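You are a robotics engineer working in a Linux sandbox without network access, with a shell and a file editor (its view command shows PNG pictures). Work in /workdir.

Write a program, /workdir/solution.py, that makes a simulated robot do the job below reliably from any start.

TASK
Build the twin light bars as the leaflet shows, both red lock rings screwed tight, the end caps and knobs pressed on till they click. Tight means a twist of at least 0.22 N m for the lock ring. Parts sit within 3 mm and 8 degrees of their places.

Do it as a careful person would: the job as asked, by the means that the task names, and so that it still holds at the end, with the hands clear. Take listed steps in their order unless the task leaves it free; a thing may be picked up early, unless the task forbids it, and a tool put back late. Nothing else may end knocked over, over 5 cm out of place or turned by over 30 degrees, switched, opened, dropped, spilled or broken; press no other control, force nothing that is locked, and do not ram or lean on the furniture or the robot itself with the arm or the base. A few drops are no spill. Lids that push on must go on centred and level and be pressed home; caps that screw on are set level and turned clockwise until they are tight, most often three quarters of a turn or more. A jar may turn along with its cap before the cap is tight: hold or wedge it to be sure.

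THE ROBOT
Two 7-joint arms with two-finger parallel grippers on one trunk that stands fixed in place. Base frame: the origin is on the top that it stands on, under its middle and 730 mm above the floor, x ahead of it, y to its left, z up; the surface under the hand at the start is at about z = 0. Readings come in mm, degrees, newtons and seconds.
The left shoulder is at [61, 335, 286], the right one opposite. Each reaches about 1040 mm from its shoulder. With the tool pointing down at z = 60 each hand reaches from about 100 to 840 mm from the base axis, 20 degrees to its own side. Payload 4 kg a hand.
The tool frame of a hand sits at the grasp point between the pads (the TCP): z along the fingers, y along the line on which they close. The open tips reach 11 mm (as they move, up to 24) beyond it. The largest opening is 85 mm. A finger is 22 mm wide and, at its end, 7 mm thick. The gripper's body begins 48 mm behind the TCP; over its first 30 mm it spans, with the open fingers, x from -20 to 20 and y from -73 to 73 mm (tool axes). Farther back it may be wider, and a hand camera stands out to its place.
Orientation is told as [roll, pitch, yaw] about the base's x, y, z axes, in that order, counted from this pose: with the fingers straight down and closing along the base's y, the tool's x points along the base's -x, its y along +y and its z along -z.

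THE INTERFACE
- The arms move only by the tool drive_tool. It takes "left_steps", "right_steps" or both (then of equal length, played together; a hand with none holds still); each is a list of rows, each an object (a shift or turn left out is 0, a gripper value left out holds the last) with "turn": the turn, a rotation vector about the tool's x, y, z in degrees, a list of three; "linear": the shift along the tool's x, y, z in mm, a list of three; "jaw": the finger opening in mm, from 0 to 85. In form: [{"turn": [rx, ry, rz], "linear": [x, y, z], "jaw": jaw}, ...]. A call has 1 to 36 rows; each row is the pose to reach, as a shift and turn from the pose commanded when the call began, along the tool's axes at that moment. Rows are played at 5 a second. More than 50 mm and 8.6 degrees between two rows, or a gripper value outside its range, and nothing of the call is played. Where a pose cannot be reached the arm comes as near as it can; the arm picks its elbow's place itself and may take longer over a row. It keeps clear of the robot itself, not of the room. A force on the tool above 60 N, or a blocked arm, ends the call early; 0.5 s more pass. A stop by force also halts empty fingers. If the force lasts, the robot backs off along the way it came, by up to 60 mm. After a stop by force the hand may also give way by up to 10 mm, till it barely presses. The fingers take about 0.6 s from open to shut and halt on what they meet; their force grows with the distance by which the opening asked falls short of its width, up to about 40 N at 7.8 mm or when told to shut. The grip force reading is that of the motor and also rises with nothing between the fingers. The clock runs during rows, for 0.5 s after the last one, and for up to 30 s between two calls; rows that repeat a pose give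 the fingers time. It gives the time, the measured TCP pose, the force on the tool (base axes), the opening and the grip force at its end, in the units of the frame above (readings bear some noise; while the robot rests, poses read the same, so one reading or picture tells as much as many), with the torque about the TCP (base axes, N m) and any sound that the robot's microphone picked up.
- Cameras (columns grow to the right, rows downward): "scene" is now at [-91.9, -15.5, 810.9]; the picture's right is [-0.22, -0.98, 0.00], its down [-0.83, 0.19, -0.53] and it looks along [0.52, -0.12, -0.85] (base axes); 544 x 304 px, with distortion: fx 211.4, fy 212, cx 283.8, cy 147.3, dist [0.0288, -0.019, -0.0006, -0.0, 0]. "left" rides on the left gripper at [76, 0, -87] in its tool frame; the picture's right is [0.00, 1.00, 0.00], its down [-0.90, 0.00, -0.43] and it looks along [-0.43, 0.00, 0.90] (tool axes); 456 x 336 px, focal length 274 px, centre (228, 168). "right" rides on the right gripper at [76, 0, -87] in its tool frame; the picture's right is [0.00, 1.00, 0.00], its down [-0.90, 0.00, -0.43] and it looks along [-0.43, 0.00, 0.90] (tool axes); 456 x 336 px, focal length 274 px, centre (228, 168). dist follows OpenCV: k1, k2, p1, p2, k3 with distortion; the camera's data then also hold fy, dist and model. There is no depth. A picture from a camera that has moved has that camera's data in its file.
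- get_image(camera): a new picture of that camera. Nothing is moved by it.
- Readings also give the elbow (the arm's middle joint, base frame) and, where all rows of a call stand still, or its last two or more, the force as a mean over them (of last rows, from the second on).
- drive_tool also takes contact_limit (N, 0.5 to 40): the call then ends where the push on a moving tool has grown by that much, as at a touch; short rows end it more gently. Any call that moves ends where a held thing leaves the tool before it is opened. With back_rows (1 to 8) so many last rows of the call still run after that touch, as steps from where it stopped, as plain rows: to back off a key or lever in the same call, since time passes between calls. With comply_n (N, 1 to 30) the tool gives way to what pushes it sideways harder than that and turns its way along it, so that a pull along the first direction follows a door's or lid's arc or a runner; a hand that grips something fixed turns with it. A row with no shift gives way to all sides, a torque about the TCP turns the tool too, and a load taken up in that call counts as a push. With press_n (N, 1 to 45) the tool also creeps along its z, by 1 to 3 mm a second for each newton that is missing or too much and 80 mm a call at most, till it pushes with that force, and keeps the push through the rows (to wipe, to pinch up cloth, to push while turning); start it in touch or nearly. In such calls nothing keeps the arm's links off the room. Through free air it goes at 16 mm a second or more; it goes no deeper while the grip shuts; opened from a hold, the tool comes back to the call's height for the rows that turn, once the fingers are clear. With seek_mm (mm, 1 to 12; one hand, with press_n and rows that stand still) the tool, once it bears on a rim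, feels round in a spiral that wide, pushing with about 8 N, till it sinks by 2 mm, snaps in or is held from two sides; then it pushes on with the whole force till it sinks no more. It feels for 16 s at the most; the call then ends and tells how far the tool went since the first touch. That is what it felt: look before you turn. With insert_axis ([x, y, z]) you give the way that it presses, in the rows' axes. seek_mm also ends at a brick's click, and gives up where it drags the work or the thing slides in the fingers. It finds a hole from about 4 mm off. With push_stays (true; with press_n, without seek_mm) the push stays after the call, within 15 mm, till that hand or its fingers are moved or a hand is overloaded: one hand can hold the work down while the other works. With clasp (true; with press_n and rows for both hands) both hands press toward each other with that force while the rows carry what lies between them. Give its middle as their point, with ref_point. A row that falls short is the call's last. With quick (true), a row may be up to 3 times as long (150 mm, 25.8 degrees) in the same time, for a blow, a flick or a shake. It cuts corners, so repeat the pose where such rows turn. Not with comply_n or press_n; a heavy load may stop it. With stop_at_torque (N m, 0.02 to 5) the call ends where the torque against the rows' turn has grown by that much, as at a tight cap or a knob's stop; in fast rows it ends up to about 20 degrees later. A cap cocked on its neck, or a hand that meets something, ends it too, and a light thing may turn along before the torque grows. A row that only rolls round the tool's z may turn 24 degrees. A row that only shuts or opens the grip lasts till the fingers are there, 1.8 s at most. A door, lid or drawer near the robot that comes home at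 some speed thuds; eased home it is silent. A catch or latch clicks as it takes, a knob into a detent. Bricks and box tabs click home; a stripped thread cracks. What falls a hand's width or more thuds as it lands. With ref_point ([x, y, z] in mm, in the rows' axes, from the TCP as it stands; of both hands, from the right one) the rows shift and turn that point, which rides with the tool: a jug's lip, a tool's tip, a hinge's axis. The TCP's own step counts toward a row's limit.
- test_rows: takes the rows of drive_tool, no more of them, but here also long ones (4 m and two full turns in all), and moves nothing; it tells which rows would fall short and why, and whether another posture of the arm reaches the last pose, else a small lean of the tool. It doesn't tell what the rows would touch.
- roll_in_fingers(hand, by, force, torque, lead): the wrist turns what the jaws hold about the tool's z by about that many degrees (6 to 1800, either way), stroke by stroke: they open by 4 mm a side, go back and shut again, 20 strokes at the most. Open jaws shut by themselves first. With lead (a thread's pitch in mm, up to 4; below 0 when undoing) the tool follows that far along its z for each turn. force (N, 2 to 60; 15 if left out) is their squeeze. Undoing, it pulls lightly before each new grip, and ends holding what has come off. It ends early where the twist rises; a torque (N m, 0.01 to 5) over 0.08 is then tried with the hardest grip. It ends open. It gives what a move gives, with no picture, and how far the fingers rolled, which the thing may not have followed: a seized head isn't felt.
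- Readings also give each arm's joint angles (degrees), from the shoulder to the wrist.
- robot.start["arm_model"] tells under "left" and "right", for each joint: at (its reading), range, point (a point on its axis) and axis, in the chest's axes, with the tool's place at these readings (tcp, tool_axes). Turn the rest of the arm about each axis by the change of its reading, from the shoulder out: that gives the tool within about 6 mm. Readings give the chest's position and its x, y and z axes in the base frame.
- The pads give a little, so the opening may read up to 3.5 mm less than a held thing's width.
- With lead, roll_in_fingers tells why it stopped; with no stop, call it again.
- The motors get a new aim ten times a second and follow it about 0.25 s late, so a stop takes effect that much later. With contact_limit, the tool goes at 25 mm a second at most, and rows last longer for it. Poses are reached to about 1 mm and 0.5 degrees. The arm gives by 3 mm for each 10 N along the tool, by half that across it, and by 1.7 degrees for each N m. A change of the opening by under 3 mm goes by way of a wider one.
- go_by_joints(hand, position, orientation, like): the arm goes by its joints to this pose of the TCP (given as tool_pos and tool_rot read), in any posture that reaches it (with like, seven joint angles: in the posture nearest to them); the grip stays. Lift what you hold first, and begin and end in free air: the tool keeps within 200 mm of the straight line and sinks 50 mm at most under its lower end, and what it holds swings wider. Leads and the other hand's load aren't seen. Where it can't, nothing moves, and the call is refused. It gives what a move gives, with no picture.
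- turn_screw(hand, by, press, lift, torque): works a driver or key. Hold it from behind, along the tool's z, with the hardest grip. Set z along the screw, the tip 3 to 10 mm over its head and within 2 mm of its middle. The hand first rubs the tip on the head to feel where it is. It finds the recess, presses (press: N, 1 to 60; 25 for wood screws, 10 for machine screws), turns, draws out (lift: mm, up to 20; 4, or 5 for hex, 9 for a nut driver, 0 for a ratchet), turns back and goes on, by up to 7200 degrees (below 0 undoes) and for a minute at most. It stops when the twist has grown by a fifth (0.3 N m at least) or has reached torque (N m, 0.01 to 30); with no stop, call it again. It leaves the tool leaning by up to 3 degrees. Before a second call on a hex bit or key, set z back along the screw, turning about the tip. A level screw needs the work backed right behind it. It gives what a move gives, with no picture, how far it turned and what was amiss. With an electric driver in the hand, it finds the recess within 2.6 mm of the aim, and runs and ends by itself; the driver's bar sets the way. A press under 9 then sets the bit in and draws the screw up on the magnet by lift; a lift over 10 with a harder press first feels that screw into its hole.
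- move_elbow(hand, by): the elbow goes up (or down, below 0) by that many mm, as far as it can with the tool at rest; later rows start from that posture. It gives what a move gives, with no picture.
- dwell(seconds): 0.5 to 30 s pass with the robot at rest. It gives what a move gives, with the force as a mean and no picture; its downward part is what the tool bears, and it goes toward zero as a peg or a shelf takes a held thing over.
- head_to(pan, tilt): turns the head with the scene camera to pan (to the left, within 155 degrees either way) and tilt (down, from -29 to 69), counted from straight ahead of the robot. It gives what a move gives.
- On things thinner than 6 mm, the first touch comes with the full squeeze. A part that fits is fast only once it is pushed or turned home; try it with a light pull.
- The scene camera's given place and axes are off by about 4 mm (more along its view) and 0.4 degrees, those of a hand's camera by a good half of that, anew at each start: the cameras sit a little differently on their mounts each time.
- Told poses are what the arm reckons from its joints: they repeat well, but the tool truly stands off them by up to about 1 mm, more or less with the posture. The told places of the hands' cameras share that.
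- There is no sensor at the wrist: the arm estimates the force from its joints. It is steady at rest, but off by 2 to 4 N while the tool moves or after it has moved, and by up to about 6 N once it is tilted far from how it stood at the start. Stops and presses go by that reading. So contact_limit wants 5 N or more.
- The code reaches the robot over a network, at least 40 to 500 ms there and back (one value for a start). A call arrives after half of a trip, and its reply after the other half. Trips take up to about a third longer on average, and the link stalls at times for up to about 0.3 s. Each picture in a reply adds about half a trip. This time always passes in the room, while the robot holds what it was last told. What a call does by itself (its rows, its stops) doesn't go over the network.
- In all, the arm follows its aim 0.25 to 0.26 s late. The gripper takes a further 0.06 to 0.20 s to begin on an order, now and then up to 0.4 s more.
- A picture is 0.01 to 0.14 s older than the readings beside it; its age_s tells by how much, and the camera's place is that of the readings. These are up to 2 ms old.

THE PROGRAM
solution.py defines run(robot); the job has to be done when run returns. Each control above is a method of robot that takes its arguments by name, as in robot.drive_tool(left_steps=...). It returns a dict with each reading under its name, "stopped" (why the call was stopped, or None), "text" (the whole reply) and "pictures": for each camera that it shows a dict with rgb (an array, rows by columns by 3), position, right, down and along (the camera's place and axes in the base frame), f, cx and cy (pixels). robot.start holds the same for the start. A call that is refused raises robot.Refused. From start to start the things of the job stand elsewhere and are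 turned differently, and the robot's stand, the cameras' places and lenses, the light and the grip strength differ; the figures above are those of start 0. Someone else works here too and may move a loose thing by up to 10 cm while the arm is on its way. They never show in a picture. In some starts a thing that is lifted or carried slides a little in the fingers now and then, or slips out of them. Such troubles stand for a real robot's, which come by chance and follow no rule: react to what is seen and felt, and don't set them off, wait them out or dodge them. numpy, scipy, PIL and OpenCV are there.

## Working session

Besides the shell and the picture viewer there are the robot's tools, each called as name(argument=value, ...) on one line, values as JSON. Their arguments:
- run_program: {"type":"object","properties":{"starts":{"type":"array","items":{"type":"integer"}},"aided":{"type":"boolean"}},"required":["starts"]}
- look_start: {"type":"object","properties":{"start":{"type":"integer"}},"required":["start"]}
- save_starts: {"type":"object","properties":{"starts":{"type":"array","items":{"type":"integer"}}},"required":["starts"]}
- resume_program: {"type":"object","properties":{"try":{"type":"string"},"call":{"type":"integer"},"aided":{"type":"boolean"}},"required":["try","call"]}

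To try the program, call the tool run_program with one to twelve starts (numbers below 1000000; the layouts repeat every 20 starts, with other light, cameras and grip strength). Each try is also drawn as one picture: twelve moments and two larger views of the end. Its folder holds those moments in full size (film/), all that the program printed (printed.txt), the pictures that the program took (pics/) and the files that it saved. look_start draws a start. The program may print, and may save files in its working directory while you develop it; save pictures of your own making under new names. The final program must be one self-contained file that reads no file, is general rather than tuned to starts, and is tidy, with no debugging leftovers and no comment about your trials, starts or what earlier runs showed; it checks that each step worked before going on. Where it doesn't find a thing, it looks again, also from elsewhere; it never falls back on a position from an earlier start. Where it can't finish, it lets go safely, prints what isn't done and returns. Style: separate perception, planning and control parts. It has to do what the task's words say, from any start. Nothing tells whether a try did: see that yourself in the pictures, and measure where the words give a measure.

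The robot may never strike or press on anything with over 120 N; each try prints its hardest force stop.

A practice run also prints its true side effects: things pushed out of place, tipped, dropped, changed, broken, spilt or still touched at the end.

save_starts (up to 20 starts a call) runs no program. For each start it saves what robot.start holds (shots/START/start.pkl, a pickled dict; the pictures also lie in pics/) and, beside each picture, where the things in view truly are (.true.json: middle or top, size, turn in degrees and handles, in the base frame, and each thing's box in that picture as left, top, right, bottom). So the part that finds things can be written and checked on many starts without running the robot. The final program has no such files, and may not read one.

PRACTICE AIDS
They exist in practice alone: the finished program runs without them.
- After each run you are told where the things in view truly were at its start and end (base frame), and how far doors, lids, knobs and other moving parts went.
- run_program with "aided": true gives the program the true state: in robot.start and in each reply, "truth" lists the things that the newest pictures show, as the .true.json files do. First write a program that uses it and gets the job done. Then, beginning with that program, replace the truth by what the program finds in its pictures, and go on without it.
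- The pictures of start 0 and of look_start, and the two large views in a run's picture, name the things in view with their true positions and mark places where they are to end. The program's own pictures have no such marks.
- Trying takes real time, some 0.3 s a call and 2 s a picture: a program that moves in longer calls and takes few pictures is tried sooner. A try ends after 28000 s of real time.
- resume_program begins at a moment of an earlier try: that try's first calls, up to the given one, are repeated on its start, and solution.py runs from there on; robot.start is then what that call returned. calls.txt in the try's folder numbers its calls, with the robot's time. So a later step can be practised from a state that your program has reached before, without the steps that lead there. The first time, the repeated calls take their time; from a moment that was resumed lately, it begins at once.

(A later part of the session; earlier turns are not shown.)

```bash
cd /workdir/dev; cat src/g_plan.py; diff -r src src_v6 | head -220
```

```text
class Terrain:
    """The heights of all obstacles, grown by a series of margins."""
    MARGINS = (-5, -2.5, 0, 2.5, 5, 7.5, 10, 15)
    COSTS = np.array([np.inf, 100, 42, 18, 8, 3.5, 1.5, 0.5])
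    OVER_ALL_PARTS = DECK + STICK.height + 8

    def __init__(self, clutter, parts):
        self.heights = np.maximum(heights_of(parts), clutter)
        self.layers = np.dstack([(cv2.dilate if margin > 0 else cv2.erode)(self.heights, disc(abs(margin))) + margin
                                 for margin in self.MARGINS])

    def overlaps(self, points):
        return self.layers[tuple(cells_of(points).T)] - points[:, 2:]

    def crowding(self, points):
        """A cost for how near these points come to an obstacle or to the robot's own columns."""
        room = length(points[::5, None, :2] - COLUMNS).min() - COLUMN_RADIUS
        return self.COSTS[(self.overlaps(points) > 0).any(0) | np.less(room, self.MARGINS)].max(initial=0)

    def blocks(self, points):
        return (self.heights[tuple(cells_of(points).T)] > points[:, 2]).any()

    def arch(self, route, points, floor):
        """A route lifted between its ends, so that points that ride with the tool pass over everything."""
        bodies = [carry(pose, points) for pose in route]
        lifts = [max(self.overlaps(body)[:, -1].max(), floor - body[:, 2].min()) for body in bodies]
        needed = ndimage.maximum_filter1d([pose[2, 3] + lift for pose, lift in zip(route, lifts)], 5)
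        heights = np.minimum(np.maximum.accumulate(needed), np.maximum.accumulate(needed[::-1])[::-1])
        corners = [route[0], *(raised(pose, max(z - pose[2, 3], 0)) for pose, z in zip(route, heights)), route[-1]]
        legs = [line_between(a, b, 34 if apart(a, b) > 0.1 else 20) for a, b in zip(corners, corners[1:])]
        return sum(legs, [])

    def way(self, side, start, goal, openings, load=None):
        """Poses that take a hand and its load to the goal in an arch, and keep the wrist off its stops.

        An empty hand stays higher than any part could stand, as parts may have been moved.
        A load gets room to slide down in the fingers.
        """
        carried = [load.points, load.points + (0, 0, 12)] if load else []
        points = np.vstack([hand_points(round(opening)) for opening in openings] + carried)
        floor = 15 if load or apart(start, goal) < 30 else self.OVER_ALL_PARTS
        ways = [self.arch(route_between(side, start, goal, turns), points, floor) for turns in (0, 1, -1)]
        return min(ways, key=lambda way: roll_after(side, [start] + way) + len(way))


LOOK_HEIGHT, HOVER_GAP, HOVER_BACK = 50, 20, 25
PICK_SLACK, TIGHT_SLACK = 16, 8
MOST_LEAN, TIP_GAP = 62, 1.5
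DETOUR_COST, RETRY_COST, DAZZLE_COST, HOPELESS_COST = 15, 30, 40, 200


def grip_on(kind, yaw=0, tilt=0):
    """The usual grip of an upright part, with the pads as deep at any tilt of the tool."""
    pinch = tip_reach(kind.width) - 4
    lowest = 4 * np.cos(np.radians(tilt)) + 11 * abs(np.sin(np.radians(tilt)))
    tool = tool_pose(0, 0, kind.grip_height - pinch - 4 + lowest, yaw, tilt) @ pose_of((0, 0, -pinch))
    return Load(kind, inverse(tool), kind.width)


@lru_cache
def all_grips(kind):
    """Every way to hold a part (across its axis, by its ends or aslant), each with a cost for how slight it is."""
    pinches = [(0, tool_pose(0, 0, z, yaw, tilt), width) for z, yaw, width in kind.holds for tilt in range(0, 360, 15)]
    by_ends = product([0], (90, -90), range(0, kind.symmetry or 1, 90))
    aslant = product([DETOUR_COST], (30, -30, 60, -60), (60, 90, 120))
    for cost, turn, tilt in (*by_ends, *aslant):
        tool = pose_of(kind.middle, (turn, 0, 0)) @ tool_pose(0, 0, 0, 0, tilt)
        pinches.append((cost, tool, 2 * np.abs(carry(inverse(tool), kind.shape.corners)[:, 1]).max()))
    grips = [(0, grip_on(kind))]
    for (cost, tool, width), aside, depth in product(pinches, (0, 4, -4), (3, 8)):
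        held = inverse(tool @ pose_of((aside, 0, depth - tip_reach(width))))
        if width < WIDE_OPEN - 5 and carry(held, kind.shape.corners)[:, 2].min() > -45:
            grips.append((cost + (10 - depth) / 2 + abs(aside) / 8 + width / 30, Load(kind, held, width)))
    return grips


@lru_cache
def spins(step):
    """The turns about z by all multiples of a step."""
    return np.array([upright(yaw=yaw) for yaw in range(0, 360, step)])


def alike(kind, pose):
    """The poses that are the same to a part as this one."""
    return pose @ spins(kind.symmetry or 10)


def handy(tool):
    """Whether a tool points more or less down, closes more or less on the level and has its camera off the table."""
    return -tool[2, 2] > np.cos(np.radians(MOST_LEAN)) and abs(tool[2, 1]) < 0.3 and tool[2] @ CAMERA_MOUNT[:, 3] > 35


def tip_height(tool, opening):
    return carry(tool, finger_hulls(opening)[:2])[..., 2].min()


def ways_down(load):
    """The ways to set a load on the table at the origin, as (cost, its pose), from the cheapest up.

    A squat part may be let go with a slight lean, from which it settles on its base.
    """
    turns = [(0, (0, 0, 0))] + [(2 * DETOUR_COST, turn) for turn in 90 * np.vstack([np.eye(3)[:2], -np.eye(3)[:2]])]
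    if load.kind.height <= 30:
        turns += [(4, turn / 5) for _, turn in turns[1:]]
    if load.kind is TUBE:
        turns.append((0, (0, 180, 0)))
    ways = []
    for cost, turn in turns:
        pose = pose_of(turn=turn) @ pose_of(-load.kind.middle)
        pose = raised(pose, -carry(pose, load.kind.shape.corners)[:, 2].min())
        tool = pose @ inverse(load.pose)
        fall = max(TIP_GAP - tip_height(tool, load.width), 0)
        if handy(tool) and fall < 200 / load.kind.height:
            ways.append((cost + fall + lean_of(tool @ DOWN) / 8, raised(pose, fall)))
    return sorted(ways, key=lambda way: way[0])


def ways_up(part):
    """The ways to take a part as it lies, as (least cost with setting it down, grip, tool poses, their costs)."""
    kind, ways = part.kind, []
    poses = part.pose @ spins(kind.symmetry if kind.symmetry and part.stands or kind is BATTERY else 15)
    for slightness, load in all_grips(kind):
        tools = poses @ inverse(load.pose)
        grasps = [tool for tool in tools if handy(tool) and tip_height(tool, load.width) > TIP_GAP]
        costs = [slightness + lean_of(tool @ DOWN) / 8 + 10 * abs(tool[2, 1]) for tool in grasps]
        downs = ways_down(load) if grasps else []
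        if downs:
            ways.append((min(costs) + downs[0][0], load, grasps, costs))
    return sorted(ways, key=lambda way: way[0])


@dataclass
class Move:
    """A way to take a part to a goal: the arm, how it holds the part, and the tool's pose at both ends."""
    cost: float = np.inf
    side: str = None
    load: Load = None
    release: np.ndarray = None
    grasp: np.ndarray = None
    part: Part = None
    opening: float = 0  # of the fingers as they come down around the part
    seat: Part = None  # none where the goal is a free spot on the table


class Planner:
    """Chooses parts, arms and grips that are in reach and keep the hand clear."""

    def __init__(self, bench):
        self.bench = bench
        self.dazzled = None  # the side whose camera is overexposed; its arm only does what the other cannot
        self.tried = []  # (side, tool pose) that the present step has used without getting done

    def terrain(self, without=None):
        return Terrain(self.bench.clutter, [part for part in self.bench.known() if part is not without])

    def terrain_at(self, seat):
        """The obstacles around a seat, without what stands on it or under it."""
        bench = self.bench
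        beside = [other.placed(bench.plinth.pose) for other in bench.fitted if other not in bench.below(seat)]
        return Terrain(bench.clutter, beside + bench.loose)

    def effort(self, side, tool, terrain, rise):
        """A cost for an arm to come down to a tool pose, to see what it does there and to rise again."""
        posture = Posture(side, tool)
        if terrain.blocks(posture.forearm_points()):
            return np.inf
        tries = sum(side == other_side and length((tool - other)[:3, 3]) < 60 and angle_between(tool, other) < 25
                    for other_side, other in self.tried)
        strain = max(posture.strain(), Posture(side, raised(tool, rise)).strain())
        poor_sight = DAZZLE_COST * (side == self.dazzled) + DETOUR_COST * terrain.blocks(carry(tool, SIGHT_LINES))
        return strain + RETRY_COST * tries + poor_sight

    def easiest(self, side, tools, terrain, opening, rise=LOOK_HEIGHT, surcharges=0):
        """The cost and the index of the easiest of these poses for an arm to come down to."""
        efforts = np.array([self.effort(side, tool, terrain, rise) for tool in tools]) + surcharges
        best = np.inf, 0
        for index in np.argsort(efforts):
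            if efforts[index] < best[0]:
                best = min(best, (efforts[index] + terrain.crowding(carry(tools[index], hand_points(opening))), index))
        return best

    # ---- Moves

    def to_seat(self, seat):
        """The cheapest move of a standing part to this seat."""
        kind, goal, best = seat.kind, self.bench.plinth.pose @ seat.pose, Move()
        terrains = {part: self.terrain(without=part) for part in self.bench.loose if part.kind is kind and part.stands}
        at_seat, rise, opening = self.terrain_at(seat), kind.entry + HOVER_GAP, kind.width + PICK_SLACK
        yaws = range(0, 90, 15) if kind is ADAPTER else (0,)
        for tilt, yaw, side in product((0, 10, -10, 20, -20, 30, -30, 40, -40), yaws, SIDES):
            if abs(tilt) / 4 + 1 > best.cost:
                break
            load = grip_on(kind, yaw, tilt)
            releases = alike(kind, goal) @ inverse(load.pose)
            placing, release = self.easiest(side, releases, at_seat, kind.width + TIGHT_SLACK, rise)
            for part, terrain in terrains.items():
                grasps = alike(kind, part.pose) @ inverse(load.pose)
                picking, grasp = self.easiest(side, grasps, terrain, opening, max(goal[2, 3] + rise, 130))
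                cost = picking + placing + abs(tilt) / 4 + apart(part.pose, goal) / 200
                if cost < best.cost:
                    best = Move(cost, side, load, releases[release], grasps[grasp], part, opening, seat)
        return best

    def free_spots(self, terrain):
        """A few places in the work area with the most room around them, each with a cost."""
        room = CELL * ndimage.distance_transform_edt(terrain.heights < 0)
        costs = (80 - room).clip(0) / 10 + length((GRID - (330, 0)) / (100, 200))
        costs[self.bench.work_area == 0] = np.inf
        spots = []
        for _ in range(5):
            cell = np.unravel_index(costs.argmin(), costs.shape)
            spots.append((costs[cell], GRID[cell]))
            costs[length(GRID - GRID[cell]) < 90] = np.inf
        return [(cost - spots[0][0], spot) for cost, spot in spots if cost < np.inf]

    def righting_cost(self, goal, terrain):
        """A cost for taking up a part that lies like this with a leaning tool, so as to stand it up."""
        heading = np.degrees(np.arctan2(goal[1, 2], goal[0, 2]))
        tools = [tool_pose(*goal[:2, 3], 28, heading + turn, tilt) for turn, tilt in ((0, 45), (180, -45))]
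        return min(self.easiest(side, tools, terrain, 40)[0] for side in SIDES)

    def landing(self, side, load, terrain, spots, limit=np.inf):
        """The cheapest way under a limit for an arm to set its load down on one of the spots."""
        best = Move(limit)
        for (way_cost, rest), (spot_cost, spot) in product(ways_down(load), spots):
            if way_cost + spot_cost + 1 > best.cost:
                continue
            goals = upright(*spot) @ spins(30) @ rest
            surcharges = [way_cost + spot_cost + terrain.crowding(Part(load.kind, goal).points)
                          + (self.righting_cost(goal, terrain) if abs(rest[2, 2]) < 0.5 else 0) for goal in goals]
            releases = goals @ inverse(load.pose)
            cost, index = self.easiest(side, releases, terrain, load.width + PICK_SLACK, 130, surcharges)
            if cost < best.cost:
                best = Move(cost, side, load, releases[index])
        return best

    def put_down(self, side, load):
        terrain = self.terrain()
        return self.landing(side, load, terrain, self.free_spots(terrain))

    def set_aside(self, part):
        """The cheapest move of a part to a free spot: upright, or else so that the next move can right it."""
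        terrain = self.terrain(without=part)
        spots, best = self.free_spots(terrain), Move()
        for (least, load, grasps, costs), side in product(ways_up(part), SIDES):
            if least + 3 > best.cost:
                break
            opening = min(load.width + TIGHT_SLACK + 2, WIDE_OPEN)
            picking, grasp = self.easiest(side, grasps, terrain, opening, 130, costs)
            move = self.landing(side, load, terrain, spots, best.cost - picking - 1) if picking < np.inf else Move()
            if move.side:
                best = replace(move, cost=picking + move.cost, grasp=grasps[grasp], part=part, opening=opening)
        return best

    def asides(self, parts):
        """Yields the moves that set aside those of these parts that can be taken."""
        return (move for move in map(self.set_aside, parts) if move.side)

    def detour(self, aside, seat):
        """A move that sets a part aside, with the cost of filling the seat afterwards added to its own."""
        goal, later = aside.release @ aside.load.pose, copy(self)
        moved = Part(aside.part.kind, upright(*goal[:2, 3], 0, yaw_of(goal)))
        later.bench = copy(self.bench)
        later.bench.loose = [moved if part is aside.part else part for part in self.bench.loose]
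        return replace(aside, cost=aside.cost + DETOUR_COST + later.to_seat(seat).cost)

    def next_move(self, seat):
        """The move that serves this seat best. Fallen parts are stood up first, and parts in the way are set aside."""
        loose = self.bench.loose
        fallen = sorted((part for part in loose if not part.stands), key=lambda part: -part.middle[2])
        righting = next(self.asides(fallen), None)
        if righting:
            return righting
        direct, wanted = self.to_seat(seat), [part for part in loose if part.kind is seat.kind]
        if direct.cost < 2 * DETOUR_COST or not wanted:
            return direct
        ends = wanted + [seat.placed(self.bench.plinth.pose)]
        gaps = {part: min(apart(part.pose, end.pose) for end in ends) for part in loose}
        near = sorted((part for part in loose if gaps[part] < 130), key=gaps.get)
        detours = [self.detour(aside, seat) for aside in self.asides(near)]
        best = min([direct] + detours, key=lambda move: move.cost)
        return best if best.cost < HOPELESS_COST else next((move for move in detours if move.part not in wanted), best)

    # ---- Places to look and to work from

    def lookouts(self):
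        """The lookouts of each arm that sees well; where only one does, it looks at the far half of the table too."""
        places = LOOKOUTS + FAR_LOOKOUTS if self.dazzled else LOOKOUTS
        return {side: places for side in SIDES if side != self.dazzled}

    def parking_place(self, side):
        return own_side(side, *(PARKED_WIDE if side == self.dazzled else PARKED))

    def close_lookouts(self, spot):
        """An arm, and tool poses from which its camera sees a spot from near by and from all sides."""
        terrain = self.terrain()
        floor = DECK + 30 + max(kind.height * (self.bench.lacking(kind) > 0) for kind in KINDS)
        plans = {side: [] for side in SIDES}
        for quarter in range(0, 360, 90):
            tools, costs = [], []
            for turn, (slant, tilt), distance in product((0, -30, 30), ((35, 0), (35, -20), (15, 0), (15, 20)),
                                                         (180, 220, 280, 360, 440)):
                tool = tool_pose(0, 0, 0, quarter + turn, tilt)
                eye = carry(tool_pose(*spot, quarter + turn, -slant), (0, 0, -distance))
                tools.append(shifted(tool, eye - (tool @ CAMERA_MOUNT)[:3, 3]))
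                hidden = terrain.blocks(np.linspace(spot, eye, 60)[8:])
                costs.append(distance / 50 + abs(turn) / 60 - slant / 20 + 8 * hidden + 99 * (tools[-1][2, 3] < floor))
            for side in SIDES:
                cost, index = self.easiest(side, tools, terrain, WIDE_OPEN, 20, costs)
                if cost < 20:
                    plans[side].append((cost - 20, tools[index]))
        side = min(plans, key=lambda side: sum(cost for cost, _ in plans[side]))
        return side, sorted((tool for _, tool in plans[side]), key=lambda tool: Posture(side, tool).roll)

    def over_seat(self, seat, near_side):
        """An arm and its easiest grasp from straight above on a part that is on its seat."""
        tools = alike(seat.kind, self.bench.plinth.pose @ seat.pose) @ inverse(grip_on(seat.kind).pose)
        terrain, opening = self.terrain_at(seat), seat.kind.width + TIGHT_SLACK
        _, index, side = min((*self.easiest(side, tools, terrain, opening, surcharges=3 * (side != near_side)), side)
                             for side in SIDES)
        return side, tools[index]
diff -r src/a_head.py src_v6/a_head.py
9c9
< from functools import lru_cache
---
> from functools import lru_cache, partial
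diff -r src/d_find.py src_v6/d_find.py
8d7
< SLIDES = ((0, -12), (0, -6), (0, 6), (0, 12), (0, 18), (-5, 0), (5, 0))  # of a held part, along the tool's x and z
158c157
<     poses = [view.tool @ shifted(load.pose, (x, 0, z)) for x, z in ((0, 0), *SLIDES)]
---
>     poses = [view.tool @ raised(load.pose, slide) for slide in (0, -6, 6)]
162c161
<     if fit.support < max(LEAST_SUPPORT, 0.75 * load.kind.clarity, best_of(slid).support):
---
>     if fit.support < max(0.75 * load.kind.clarity, best_of(slid).support):
diff -r src/e_depth.py src_v6/e_depth.py
131,135d130
<     def still_there(self, views, part):
<         seeing = [unblocked(view, part, self.known()) for view in showing(views, part)]
<         if not part.stands: note("still there", part.kind.name, part.pose[:3, 3], len(seeing), round(fit_part(seeing, part, (1, 1, 0, 0, 0, 0), (3, 2, 2)).score, 2))  #DEV
<         return fit_part(seeing, part, (1, 1, 0, 0, 0, 0), (3, 2, 2)).score >= 0.85 * part.kind.clarity
< 
146,147c141,144
<             if not (part.stands and self.still_there(views, part)):
<                 note("review gone", part.kind.name, part.pose[:3, 3])  #DEV
---
>             seeing = [unblocked(view, part, self.known()) for view in showing(views, part)]
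>             fit = fit_part(seeing, part, (1, 1, 0, 0, 0, 0), (3, 2, 2))
>             if fit.score < 0.85 * part.kind.clarity or not part.stands:
>                 note("review gone", part.kind.name, part.pose[:3, 3], round(fit.score, 2))  #DEV
149,153d145
< 
<     def in_doubt(self, views, seat):
<         """Whether this is the top part of a tower, which nothing holds down, and the views don't bear it out."""
<         on_top = seat.kind in (STICK, TUBE) and self.below(seat)[-1:] == [seat]
<         return on_top and not self.still_there(views, seat.placed(self.plinth.pose))
diff -r src/g_plan.py src_v6/g_plan.py
39d38
<         A load gets room to slide down in the fingers.
41,42c40
<         carried = [load.points, load.points + (0, 0, 12)] if load else []
<         points = np.vstack([hand_points(round(opening)) for opening in openings] + carried)
---
>         points = np.vstack([hand_points(round(opening)) for opening in openings] + ([load.points] if load else []))
diff -r src/i_build.py src_v6/i_build.py
14d13
<         self.checked = set()  # the seats whose parts have been found to be fast and right down
120c119
<     def take_stock(self):
---
>     def take_stock(self, seat):
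126,131c125,126
<         current = self.seats_left()[0]
<         if current in self.bench.fitted or self.bench.lacking(current.kind):
<             self.come_over(current)
<         for seat in reversed(SEATS):
<             if self.bench.in_doubt(views, seat):
<                 self.come_over(seat)
---
>         if seat in self.bench.fitted or self.bench.lacking(seat.kind):
>             self.come_over(seat)
239,243c234,236
<         just_over = raised(seated(place), kind.entry + 5)
<         self.arm.slide(raised(seated(place), kind.entry + HOVER_GAP - 2))
<         self.arm.slide(just_over, 4, contact_limit=12)
<         if self.watch_load().tool[2, 3] > just_over[2, 3] + 2.5:
<             raise Setback(f"the {kind.name} has touched down too soon")
---
>         self.arm.slide(raised(seated(place), kind.entry + HOVER_GAP - 4))
>         self.arm.slide(raised(seated(place), kind.entry + 5), 4, contact_limit=12)
>         self.watch_load()
325,327c318,320
<     def advance(self):
<         """Makes a move toward filling the next seat, and tells whether its part is fitted and fast."""
<         seat, fast = self.seats_left()[0], False
---
>     def advance(self, seat):
>         """Makes the next move toward filling a seat, and tells whether its part is fitted and fast."""
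>         fast = False
341d333
<         self.checked.add(seat)
346,348d337
<     def seats_left(self):
<         return [seat for seat in SEATS if not (seat in self.bench.fitted and seat in self.checked)]
< 
350c339
<         """Lifts the working hand clear, and sets down what it holds."""
---
>         """Sets down what the working hand holds, or lifts the empty hand clear."""
353d341
<             arm.rise(LOOK_HEIGHT)
388a377
>         left = list(SEATS)
390,393c379,381
<             for _ in range(2 * len(SEATS)):  # a part that has come off is fitted again
<                 if not self.seats_left() or not self.persist(self.advance, self.take_stock):
<                     break
<                 if self.seats_left(): note("STEP", self.seats_left()[0].kind.name, self.arm.reply["clock"])  #DEV
---
>             while left and self.persist(partial(self.advance, left[0]), partial(self.take_stock, left[0])):
>                 left.pop(0)
>                 if left: note("STEP", left[0].kind.name, self.arm.reply["clock"])  #DEV
395c383
<         return self.seats_left()
---
>         return left
```

```bash
cd /workdir/dev; cat src/c_fit.py src/d_find.py
```

```text
# =============================================================================
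# Perception
# =============================================================================

# Each colour's bounds, as logarithms, in brightness, brightness over the surroundings, red over green, green over blue.
COLOURS = {
    "red": ((-3, -3, 0.55, 0.1), (1, 3, 1.4, 0.6)),
    "yellow": ((-3, -3, 0.1, 0.5), (1, 3, 0.32, 1.3)),
    "brass": ((-1.3, -3, 0.03, 0.18), (1, 3, 0.3, 0.9)),
    "blue": ((-3, -3, -0.8, -0.9), (1, 3, -0.25, -0.33)),
    "sky": ((-3, -3, -0.25, -0.3), (1, 3, -0.06, -0.06)),
    "dark": ((-4, -3, -0.1, -0.12), (-0.42, 0.3, 0.1, 0.1)),
    "black": ((-4, -3, -0.1, -0.12), (-0.42, -0.1, 0.1, 0.1)),
    "white": ((-0.5, 0.06, -0.06, -0.06), (2, 3, 0.06, 0.08)),
    "pale": ((-0.55, -3, -0.08, -0.1), (2, 3, 0.1, 0.22)),
}
COLOUR_BLUR = (0.2, 0.08, 0.05, 0.08)
FAINT_EDGE, PLAIN_EDGE = 0.02, 0.12
LEAST_SUPPORT = 0.35
OVEREXPOSED = 170  # the brightness of a picture from which on the parts' colours wash out


def sample(image, pixels):
    """Bilinear values of an image at an array of (column, row) places."""
    shape = pixels.shape[:-1] + image.shape[2:]
    if pixels.size == 0:
        return np.zeros(shape)
    grid = pixels.reshape(len(pixels), -1, 2).astype(np.float32)
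    return cv2.remap(image, grid, None, cv2.INTER_LINEAR, borderMode=cv2.BORDER_CONSTANT).reshape(shape)


class View:
    """A hand camera's picture, with the poses of the camera and the tool."""

    def __init__(self, picture, mount, opening):
        self.rgb = np.ascontiguousarray(picture["rgb"], np.uint8)
        self.focal = picture["f"]
        self.centre = np.array([picture["cx"], picture["cy"]]) - 0.5
        told = np.eye(4)
        told[:3] = np.transpose([picture[key] for key in ("right", "down", "along", "position")])
        self.tool = told @ inverse(CAMERA_MOUNT)
        self.pose = self.tool @ mount
        self.clear = np.zeros(self.rgb.shape[:2], np.float32)
        self.clear[3:-3, 3:-3] = 1
        self.clear[self.silhouette(carry(self.tool, finger_hulls(opening)), 2)] = 0
        self.cache = {}

    def brightness(self):
        return np.float32(np.percentile(self.rgb[::3, ::3], 70))

    def tone(self, gamma):
        return (self.rgb / self.brightness()) ** gamma

    def detail(self):
        """The picture without its broad shades."""
        tone = self.tone(0.5)
        return cv2.GaussianBlur(tone, (0, 0), 0.9) - cv2.GaussianBlur(tone, (0, 0), 3)

    def slopes(self):
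        """How the colour changes along the rows and along the columns."""
        if "slopes" not in self.cache:
            tone = cv2.transform(cv2.GaussianBlur(self.tone(0.7), (0, 0), 0.7), 2 * np.eye(3) - 1 / 3)
            self.cache["slopes"] = [cv2.Scharr(tone, -1, dx, 1 - dx) / 32 for dx in (1, 0)]
        return self.cache["slopes"]

    def tints(self):
        """The picture in the terms of COLOURS, with the table taken as grey."""
        grey = cv2.transform(self.rgb, np.full((1, 3), 1 / 3))
        low, high = np.percentile(grey[::3, ::3], (55, 90))
        table = np.float32(np.median(self.rgb[(grey >= low) & (grey <= high)], axis=0))
        red, green, blue = cv2.split(np.log(cv2.GaussianBlur(self.rgb / table, (0, 0), 0.7) + 0.05))
        around = cv2.medianBlur(grey, 2 * int(28 * self.focal / max(self.pose[2, 3], 80)) + 1)
        bright = (red + green + blue) / 3
        glint = 0.15 * ((self.rgb[..., 0] > 245) & (green - blue > 0.15))  # the red that is cut off on shiny brass
        return bright, bright - np.log(around / table.mean() + 0.05), red + glint - green, green - blue

    def paint(self, colour):
        """How well each pixel shows a colour, from 0 to 255."""
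        if colour not in self.cache:
            tints = self.tints()
            for name, bounds in COLOURS.items():
                within = [np.minimum(tint - low, high - tint) / blur
                          for tint, low, high, blur in zip(tints, *bounds, COLOUR_BLUR)]
                self.cache[name] = np.uint8(255 * np.clip(np.min(within, axis=0) + 0.5, 0, 1))
        return self.cache[colour]

    def likeness(self, colour, pixels):
        """How well these pixels show a colour (0 to 1), and whether they show anything."""
        shown = sample(self.clear, pixels)
        return np.array([sample(self.paint(colour), pixels) * shown / 255, shown])

    def pixels(self, in_camera):
        return self.centre + self.focal * in_camera[..., :2] / np.maximum(in_camera[..., 2:], 5)

    def project(self, points):
        return self.pixels(carry(inverse(self.pose), points))

    def on_level(self, pixels, z):
        """Where the rays through these pixels meet the level z."""
        flat = (np.asarray(pixels, float) - self.centre) / self.focal
        rays = flat @ self.pose[:3, :2].T + self.pose[:3, 2]
        return self.pose[:3, 3] + rays * (z - self.pose[2, 3]) / np.minimum(rays[..., 2:], -1e-3)

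    def borrow(self, other, image, z):
        """An image of another view as this view would see it if everything lay at the level z."""
        size = self.clear.shape[::-1]
        frame = np.float32(list(product((0, size[0]), (0, size[1]))))
        warp = cv2.getPerspectiveTransform(np.float32(other.project(self.on_level(frame, z))), frame)
        return cv2.warpPerspective(image, warp, size)

    def silhouette(self, hulls, margin):
        mask = np.zeros(self.rgb.shape[:2], np.uint8)
        for corners in hulls:
            outline = cv2.convexHull(np.round(self.project(corners) * 8).astype(np.int32))
            cv2.fillConvexPoly(mask, outline, 1, shift=3)
        return cv2.dilate(mask, np.ones((2 * margin + 1,) * 2, np.uint8)) > 0

    def without(self, hulls, margin=2):
        """This view, with what these bodies hide left out."""
        view = copy(self)
        view.clear = self.clear * ~self.silhouette(hulls, margin)
        return view

    def changed_since(self, earlier):
        """This view, with colours only where it differs from an earlier one from the same place."""
        now, then = self.detail(), self.borrow(earlier, earlier.detail(), DECK)
        unlike, busy = (cv2.blur(np.abs(image).sum(2), (5, 5)) for image in (now - then, then))
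        changed = cv2.dilate(np.uint8(unlike > 0.05 + 0.6 * busy), np.ones((11, 11), np.uint8))
        view = copy(self)
        view.cache = {colour: self.paint(colour) * changed for colour in COLOURS}
        return view

    def contrast(self, pixels, normals):
        """How fast the colour changes along the normals."""
        return length(sum(sample(slope, pixels) * normals[..., i, None] for i, slope in enumerate(self.slopes())))

    def outline(self, shape, in_camera):
        """A shape's visible edge points, with their pixels and their normals in the picture."""
        points, tangents = shape.visible_edges(inverse(in_camera)[:3, 3])
        pixels = self.pixels(carry(in_camera, points))
        along = self.pixels(carry(in_camera, points + 0.1 * tangents)) - pixels
        return points, pixels, along[:, ::-1] * [1, -1] / (length(along)[:, None] + 1e-9)

    def match(self, shape, in_camera, reach):
        """Pairs a shape's edge points with the picture's edges within so many pixels."""
        points, pixels, normals = self.outline(shape, in_camera)
        shown = sample(self.clear, pixels) > 0.99
        steps = np.arange(-reach - 0.5, reach + 0.6, 0.5)
        profile = self.contrast(pixels[:, None] + steps[:, None] * normals[:, None], normals[:, None])
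        profile = ndimage.gaussian_filter1d(profile, 0.8, axis=1, mode="nearest")
        before, middle, after = profile[:, :-2], profile[:, 1:-1], profile[:, 2:]
        peaks = middle * ((middle >= before) & (middle > after))
        appeal = np.sqrt(peaks) * np.exp(-0.5 * (steps[1:-1] / reach) ** 2)
        best = np.arange(len(points)), appeal.argmax(1)
        bend = np.maximum(2 * middle[best] - before[best] - after[best], 1e-6)
        offsets = steps[1:-1][best[1]] + 0.25 * np.clip((after[best] - before[best]) / bend, -1, 1)
        weights = np.clip((peaks[best] - FAINT_EDGE) / (PLAIN_EDGE - FAINT_EDGE), 0, 1)
        return points[shown], (pixels + offsets[:, None] * normals)[shown], normals[shown], weights[shown]


@dataclass
class Fit:
    """How a shape lies on the edges of some pictures."""
    values: np.ndarray = None
    support: float = 0.0  # the share of its edge points that the pictures bear out
    count: int = 0  # of its edge points in the pictures
    pose: np.ndarray = None
    colour: float = 1.0  # how well the pictures show its colours there

    @property
    def score(self):
        return self.support * np.sqrt(self.colour)

    @property
    def evidence(self):
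        """Grows with each edge that is borne out, and shrinks with each that is missing."""
        return (self.support - LEAST_SUPPORT) * self.count * np.sqrt(self.colour)


def fit_edges(views, shape, in_camera, spread, reaches=(4, 3, 2, 2, 1.5, 1.5)):
    """Finds the values for which in_camera(values, view) lays a shape on the pictures' edges.

    The values start at zero and are expected within their spread.
    """
    spread = np.asarray(spread, float)
    values = np.zeros(len(spread))
    for reach in reaches:
        pairs = [view.match(shape, in_camera(values, view), reach) for view in views]
        strength = np.concatenate([[]] + [pair[3] for pair in pairs])
        if len(strength) < 12:
            return Fit(values)

        def misses(trial):
            return np.concatenate([((view.pixels(carry(in_camera(trial, view), points)) - found) * normals).sum(1)
                                   for view, (points, found, normals, _) in zip(views, pairs)])

        miss = misses(values)
        slope = np.transpose([(misses(values + step) - miss) / 0.01 for step in 0.01 * np.eye(len(values))])
        for _ in range(4):
            weight = strength / (1 + (miss / (0.35 * reach)) ** 2)
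            stiffness = slope.T * weight @ slope + np.diag(spread ** -2)
            step = -np.linalg.solve(stiffness, slope.T * weight @ miss + values / spread ** 2)
            values, miss = values + step, miss + slope @ step
    return Fit(values, np.mean(np.sqrt(strength) * np.exp(-0.5 * (miss / 0.7) ** 2)), len(strength))


def fit_pose(views, shape, pose, spread, pivot=None, **options):
    """Refines a pose along and about those axes of a pivot frame (its own if none is given) that have a spread."""
    pivot = pose if pivot is None else pivot
    spread, in_pivot = np.asarray(spread, float), inverse(pivot) @ pose
    axes = np.eye(6)[spread > 0]

    def moved(values):
        change = values @ axes
        return pivot @ pose_of(change[:3], change[3:]) @ in_pivot

    fit = fit_edges(views, shape, lambda values, view: inverse(view.pose) @ moved(values), axes @ spread, **options)
    return replace(fit, pose=moved(fit.values))


CELL, BARE = 2.5, -50.0
CORNER = np.array([-60.0, -620])
GRID = CORNER + CELL * np.indices((336, 496)).transpose(1, 2, 0)
NUDGES = np.array(list(product(range(-12, 13, 2), range(-12, 13, 2), [0])))
LEVELS = (8, 16, 26, 36, 48, 62, 80, 103, 132, 160, 185, 210, 235, 260)
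SLIDES = ((0, -12), (0, -6), (0, 6), (0, 12), (0, 18), (-5, 0), (5, 0))  # of a held part, along the tool's x and z


def likely_spots(views, patch, levels, ceiling=np.inf, grid=GRID):
    """The places under a ceiling where the pictures agree on a lone patch of a colour, from the best down."""
    colour, points = patch
    size = np.clip(length(points[:, :2] - points[:, :2].mean(0)).mean(), 3, 15) / CELL
    levels, scores = [z for z in levels if z < np.max(ceiling)] or levels[:1], []
    for z in levels:
        level = np.dstack([grid, np.full(grid.shape[:2], z)])
        votes, shown = sum(view.likeness(colour, view.project(level)) for view in views)
        share = votes / (shown + 0.5)
        lone = cv2.GaussianBlur(share, (0, 0), size) - cv2.GaussianBlur(share, (0, 0), 3 * size)
        scores.append(lone * (z < ceiling))
    score = np.max(scores, axis=0)
    peaks = (score == ndimage.maximum_filter(score, 7)) & (score > 0.02)
    spots = np.c_[grid[peaks], np.take(levels, np.argmax(scores, axis=0)[peaks])]
    return list(spots[np.argsort(-score[peaks])])


def colour_match(views, kind, poses):
    """For each pose, how well the pictures show the kind's colours there."""
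    shares = []
    for colour, points in kind.patches:
        places = carry(np.array(poses), points)
        votes, shown = sum(view.likeness(colour, view.project(places)) for view in views).mean(2)
        shares.append((votes + 0.001) / (shown + 0.05))
    return np.prod(shares, axis=0) ** (1 / len(shares))


def showing(views, part, share=0.5):
    """The views that show at least this share of a part."""
    return [view for view in views if sample(view.clear, view.project(part.points)).mean() >= share]


def fit_part(views, part, spread, reaches):
    """Refines a part's pose along the base's axes and about its middle, and weighs its colours there."""
    fit = fit_pose(views, part.kind.shape, part.pose, spread, pose_of(part.middle), reaches=reaches)
    return replace(fit, colour=colour_match(views, part.kind, [fit.pose])[0]) if views else fit


def guesses(views, part, yaws):
    """Poses near a part's, shifted on the level and turned by one of the yaws, that show its colours."""
    kind = part.kind
    poses = np.array([turned_about(carry(part.pose, kind.anchor), (0, 0, yaw)) @ part.pose for yaw in yaws])
    best = poses[colour_match(views, kind, poses).argmax()]
    matches = colour_match(views, kind, [shifted(best, nudge) for nudge in NUDGES])
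    if matches.max() < 0.25:
        return []
    poses = shifted(poses, NUDGES[matches > 0.95 * matches.max()].mean(0))
    matches = colour_match(views, kind, poses)
    starts = np.roll(np.arange(len(poses)), -matches.argmax())[::1 if kind.extent > 150 else 8]
    return list(poses[starts[matches[starts] >= 0.7 * matches.max()]])


def settle(views, part, play=360):
    """Fits of a part as it rests, near where it is thought to be and with its yaw within the play."""
    period = min(part.kind.symmetry if part.stands else 360, play)
    poses = [part.pose] + guesses(views, part, np.arange(-period / 2, period / 2 + 0.1, 3))
    views = showing(views, Part(part.kind, poses[-1]))
    spread = (3, 3, 0, 0, 0, 10 if period else 0)
    return [fit_part(views, Part(part.kind, pose), spread, (5, 3, 2, 2)) for pose in poses]


def best_of(fits):
    return max(fits, key=lambda fit: fit.score, default=Fit())


def search(views, kind, count):
    """Fits of a kind standing on the table, from the best down."""
    spots = likely_spots(views, kind.patches[0], kind.anchor[2:])[:count + 6]
    fits = [best_of(settle(views, Part(kind, pose_of(spot - kind.anchor)))) for spot in spots]
    return sorted(fits, key=lambda fit: -fit.score)


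@lru_cache
def tumbled(kind):
    """All ways in which a part may lie, with its anchor at the origin."""
    rolls = (0, 90) if kind is BATTERY else (0,)
    return np.array([upright(yaw=yaw) @ pose_of(turn=(0, tilt, 0)) @ upright(yaw=roll) @ pose_of(-kind.anchor)
                     for yaw, tilt, roll in product(np.arange(0, 360, 7.5), np.arange(0, 181, 7.5), rolls)])


def tumbled_guesses(views, kind, spot):
    """Unlike poses in any orientation that show a kind's colours around a spot, from the likeliest down."""
    poses = shifted(tumbled(kind), spot)
    for stride in (10, 10, 6, 4, 4):
        nudges = stride * np.vstack([np.eye(3), -np.eye(3), np.zeros(3)])
        matches = np.array([colour_match(views, kind, shifted(poses, nudge)) for nudge in nudges])
        pulls = (matches / matches.max(0)) ** 20
        poses[:, :3, 3] += (pulls / pulls.sum(0)).T @ nudges
        lowest = poses[:, 2, 3] + (poses[:, 2, :3] @ kind.shape.corners.T).min(1)
        gap = lowest - DECK * (lowest > DECK - 8)
        poses[:, 2, 3] -= gap * (gap < 12)
    lies_flat = np.abs(np.sin(2 * np.arccos(poses[:, 2, 2].clip(-1, 1)))) < 0.1
    rank = colour_match(views, kind, poses) * (1 + 0.1 * lies_flat)
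    landmarks = carry(poses, kind.shape.corners if kind is BATTERY else box([0], [0], (-kind.extent, kind.extent)))
    chosen, least = [], max(0.5 * rank.max(), 0.2)
    while len(chosen) < 40 and rank.max() > least:
        chosen.append(rank.argmax())
        rank[length(landmarks - landmarks[chosen[-1]]).max(1) < 9] = 0
    return poses[chosen]


def fit_tumbled(views, kind, poses):
    """Fits a part freely from each of the poses, then tries the best of them the other ways up."""
    def refine(pose, turn=0):
        part = Part(kind, pose @ turned_about(kind.middle, (turn, 0, 0)))
        return fit_part(views, part, (4, 4, 4, 10, 10, 10), (6, 4, 3, 2, 2, 1.5))

    best = max(map(refine, poses), key=lambda fit: fit.evidence)
    best = max((refine(best.pose, turn) for turn in (0, 90, 180, 270)), key=lambda fit: fit.evidence)
    if not kind.shape.marks:
        return best
    marks = Shape(kind.shape.solids, kind.shape.marks, marks_only=True)
    note("marks", *[round(fit_pose(views, marks, f.pose, (0.3,) * 3 + (0,) * 3, reaches=(1.5, 1.5)).evidence, 1) for f in (best, refine(best.pose, 180))])  #DEV
    return max(best, refine(best.pose, 180),
               key=lambda fit: fit_pose(views, marks, fit.pose, (0.3, 0.3, 0.3, 0, 0, 0), reaches=(1.5, 1.5)).evidence)


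def raised_points(views):
    """Points on whatever stands up from the table, by stereo between pictures from nearby places."""
    first, details = views[0], [view.detail() for view in views]
    levels = first.pose[2, 3] * (1 - 1 / np.arange(0.96, 3.6, 0.02))
    costs = np.zeros((len(levels), *first.clear.shape), np.float32)
    for cost, level in zip(costs, levels):
        for view, detail in zip(views[1:], details[1:]):
            unlike = cv2.absdiff(first.borrow(view, detail, level), details[0])
            hidden = 1 - first.clear * first.borrow(view, view.clear, level)
            cost += cv2.blur(cv2.transform(unlike, np.ones((1, 3))) + 10 * hidden, (5, 5))
    best = np.array([row.argmin(0) for row in costs.swapaxes(0, 1)])
    least, shared = costs.min(0), costs[0] < 3
    for number, cost in enumerate(costs):
        cost[abs(best - number) <= 4] = np.inf
    blank = len(views[1:]) * cv2.blur(np.abs(details[0]).sum(2), (5, 5))  # the cost of a match with no texture at all
    sure = (least + 0.01 < 0.6 * costs.min(0)) & (least < 0.7 * blank) & shared & (levels[best] > 8)
    index = np.where(sure, best, -1).astype(np.int16)
    cv2.filterSpeckles(index, -1, 25, 1)
    return first.on_level(np.argwhere(index >= 0)[:, ::-1], levels[index[index >= 0]][:, None])


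def turned_to_peg(view, pose):
    """An adapter's pose, turned about its axis so that its square peg lies on the picture's edges."""
    peg = fit_pose([view], PEG, pose, (0.5, 0.5, 0, 0, 0, 8), reaches=(2, 2, 1.5, 1.5, 1.5))
    return pose @ upright(yaw=yaw_of(inverse(pose) @ peg.pose))


def follow_load(view, load):
    """Refines the pose of a part between the pads, and tells whether it still sits as it was gripped."""
    pads = view.tool @ pose_of((0, 0, 15))
    poses = [view.tool @ shifted(load.pose, (x, 0, z)) for x, z in ((0, 0), *SLIDES)]
    fit, *slid = (fit_pose([view], load.kind.shape, pose, (1, 0, 0.3, 0, 0.2, 0), pads) for pose in poses)
    note("held", (inverse(view.tool) @ fit.pose - load.pose)[[0, 2], 3], round(fit.support, 2))  #DEV
    view.fits.append((load.kind.name, fit.pose))  #DEV
    if fit.support < max(LEAST_SUPPORT, 0.75 * load.kind.clarity, best_of(slid).support):
        return False
    load.pose = inverse(view.tool) @ fit.pose
    return True
```

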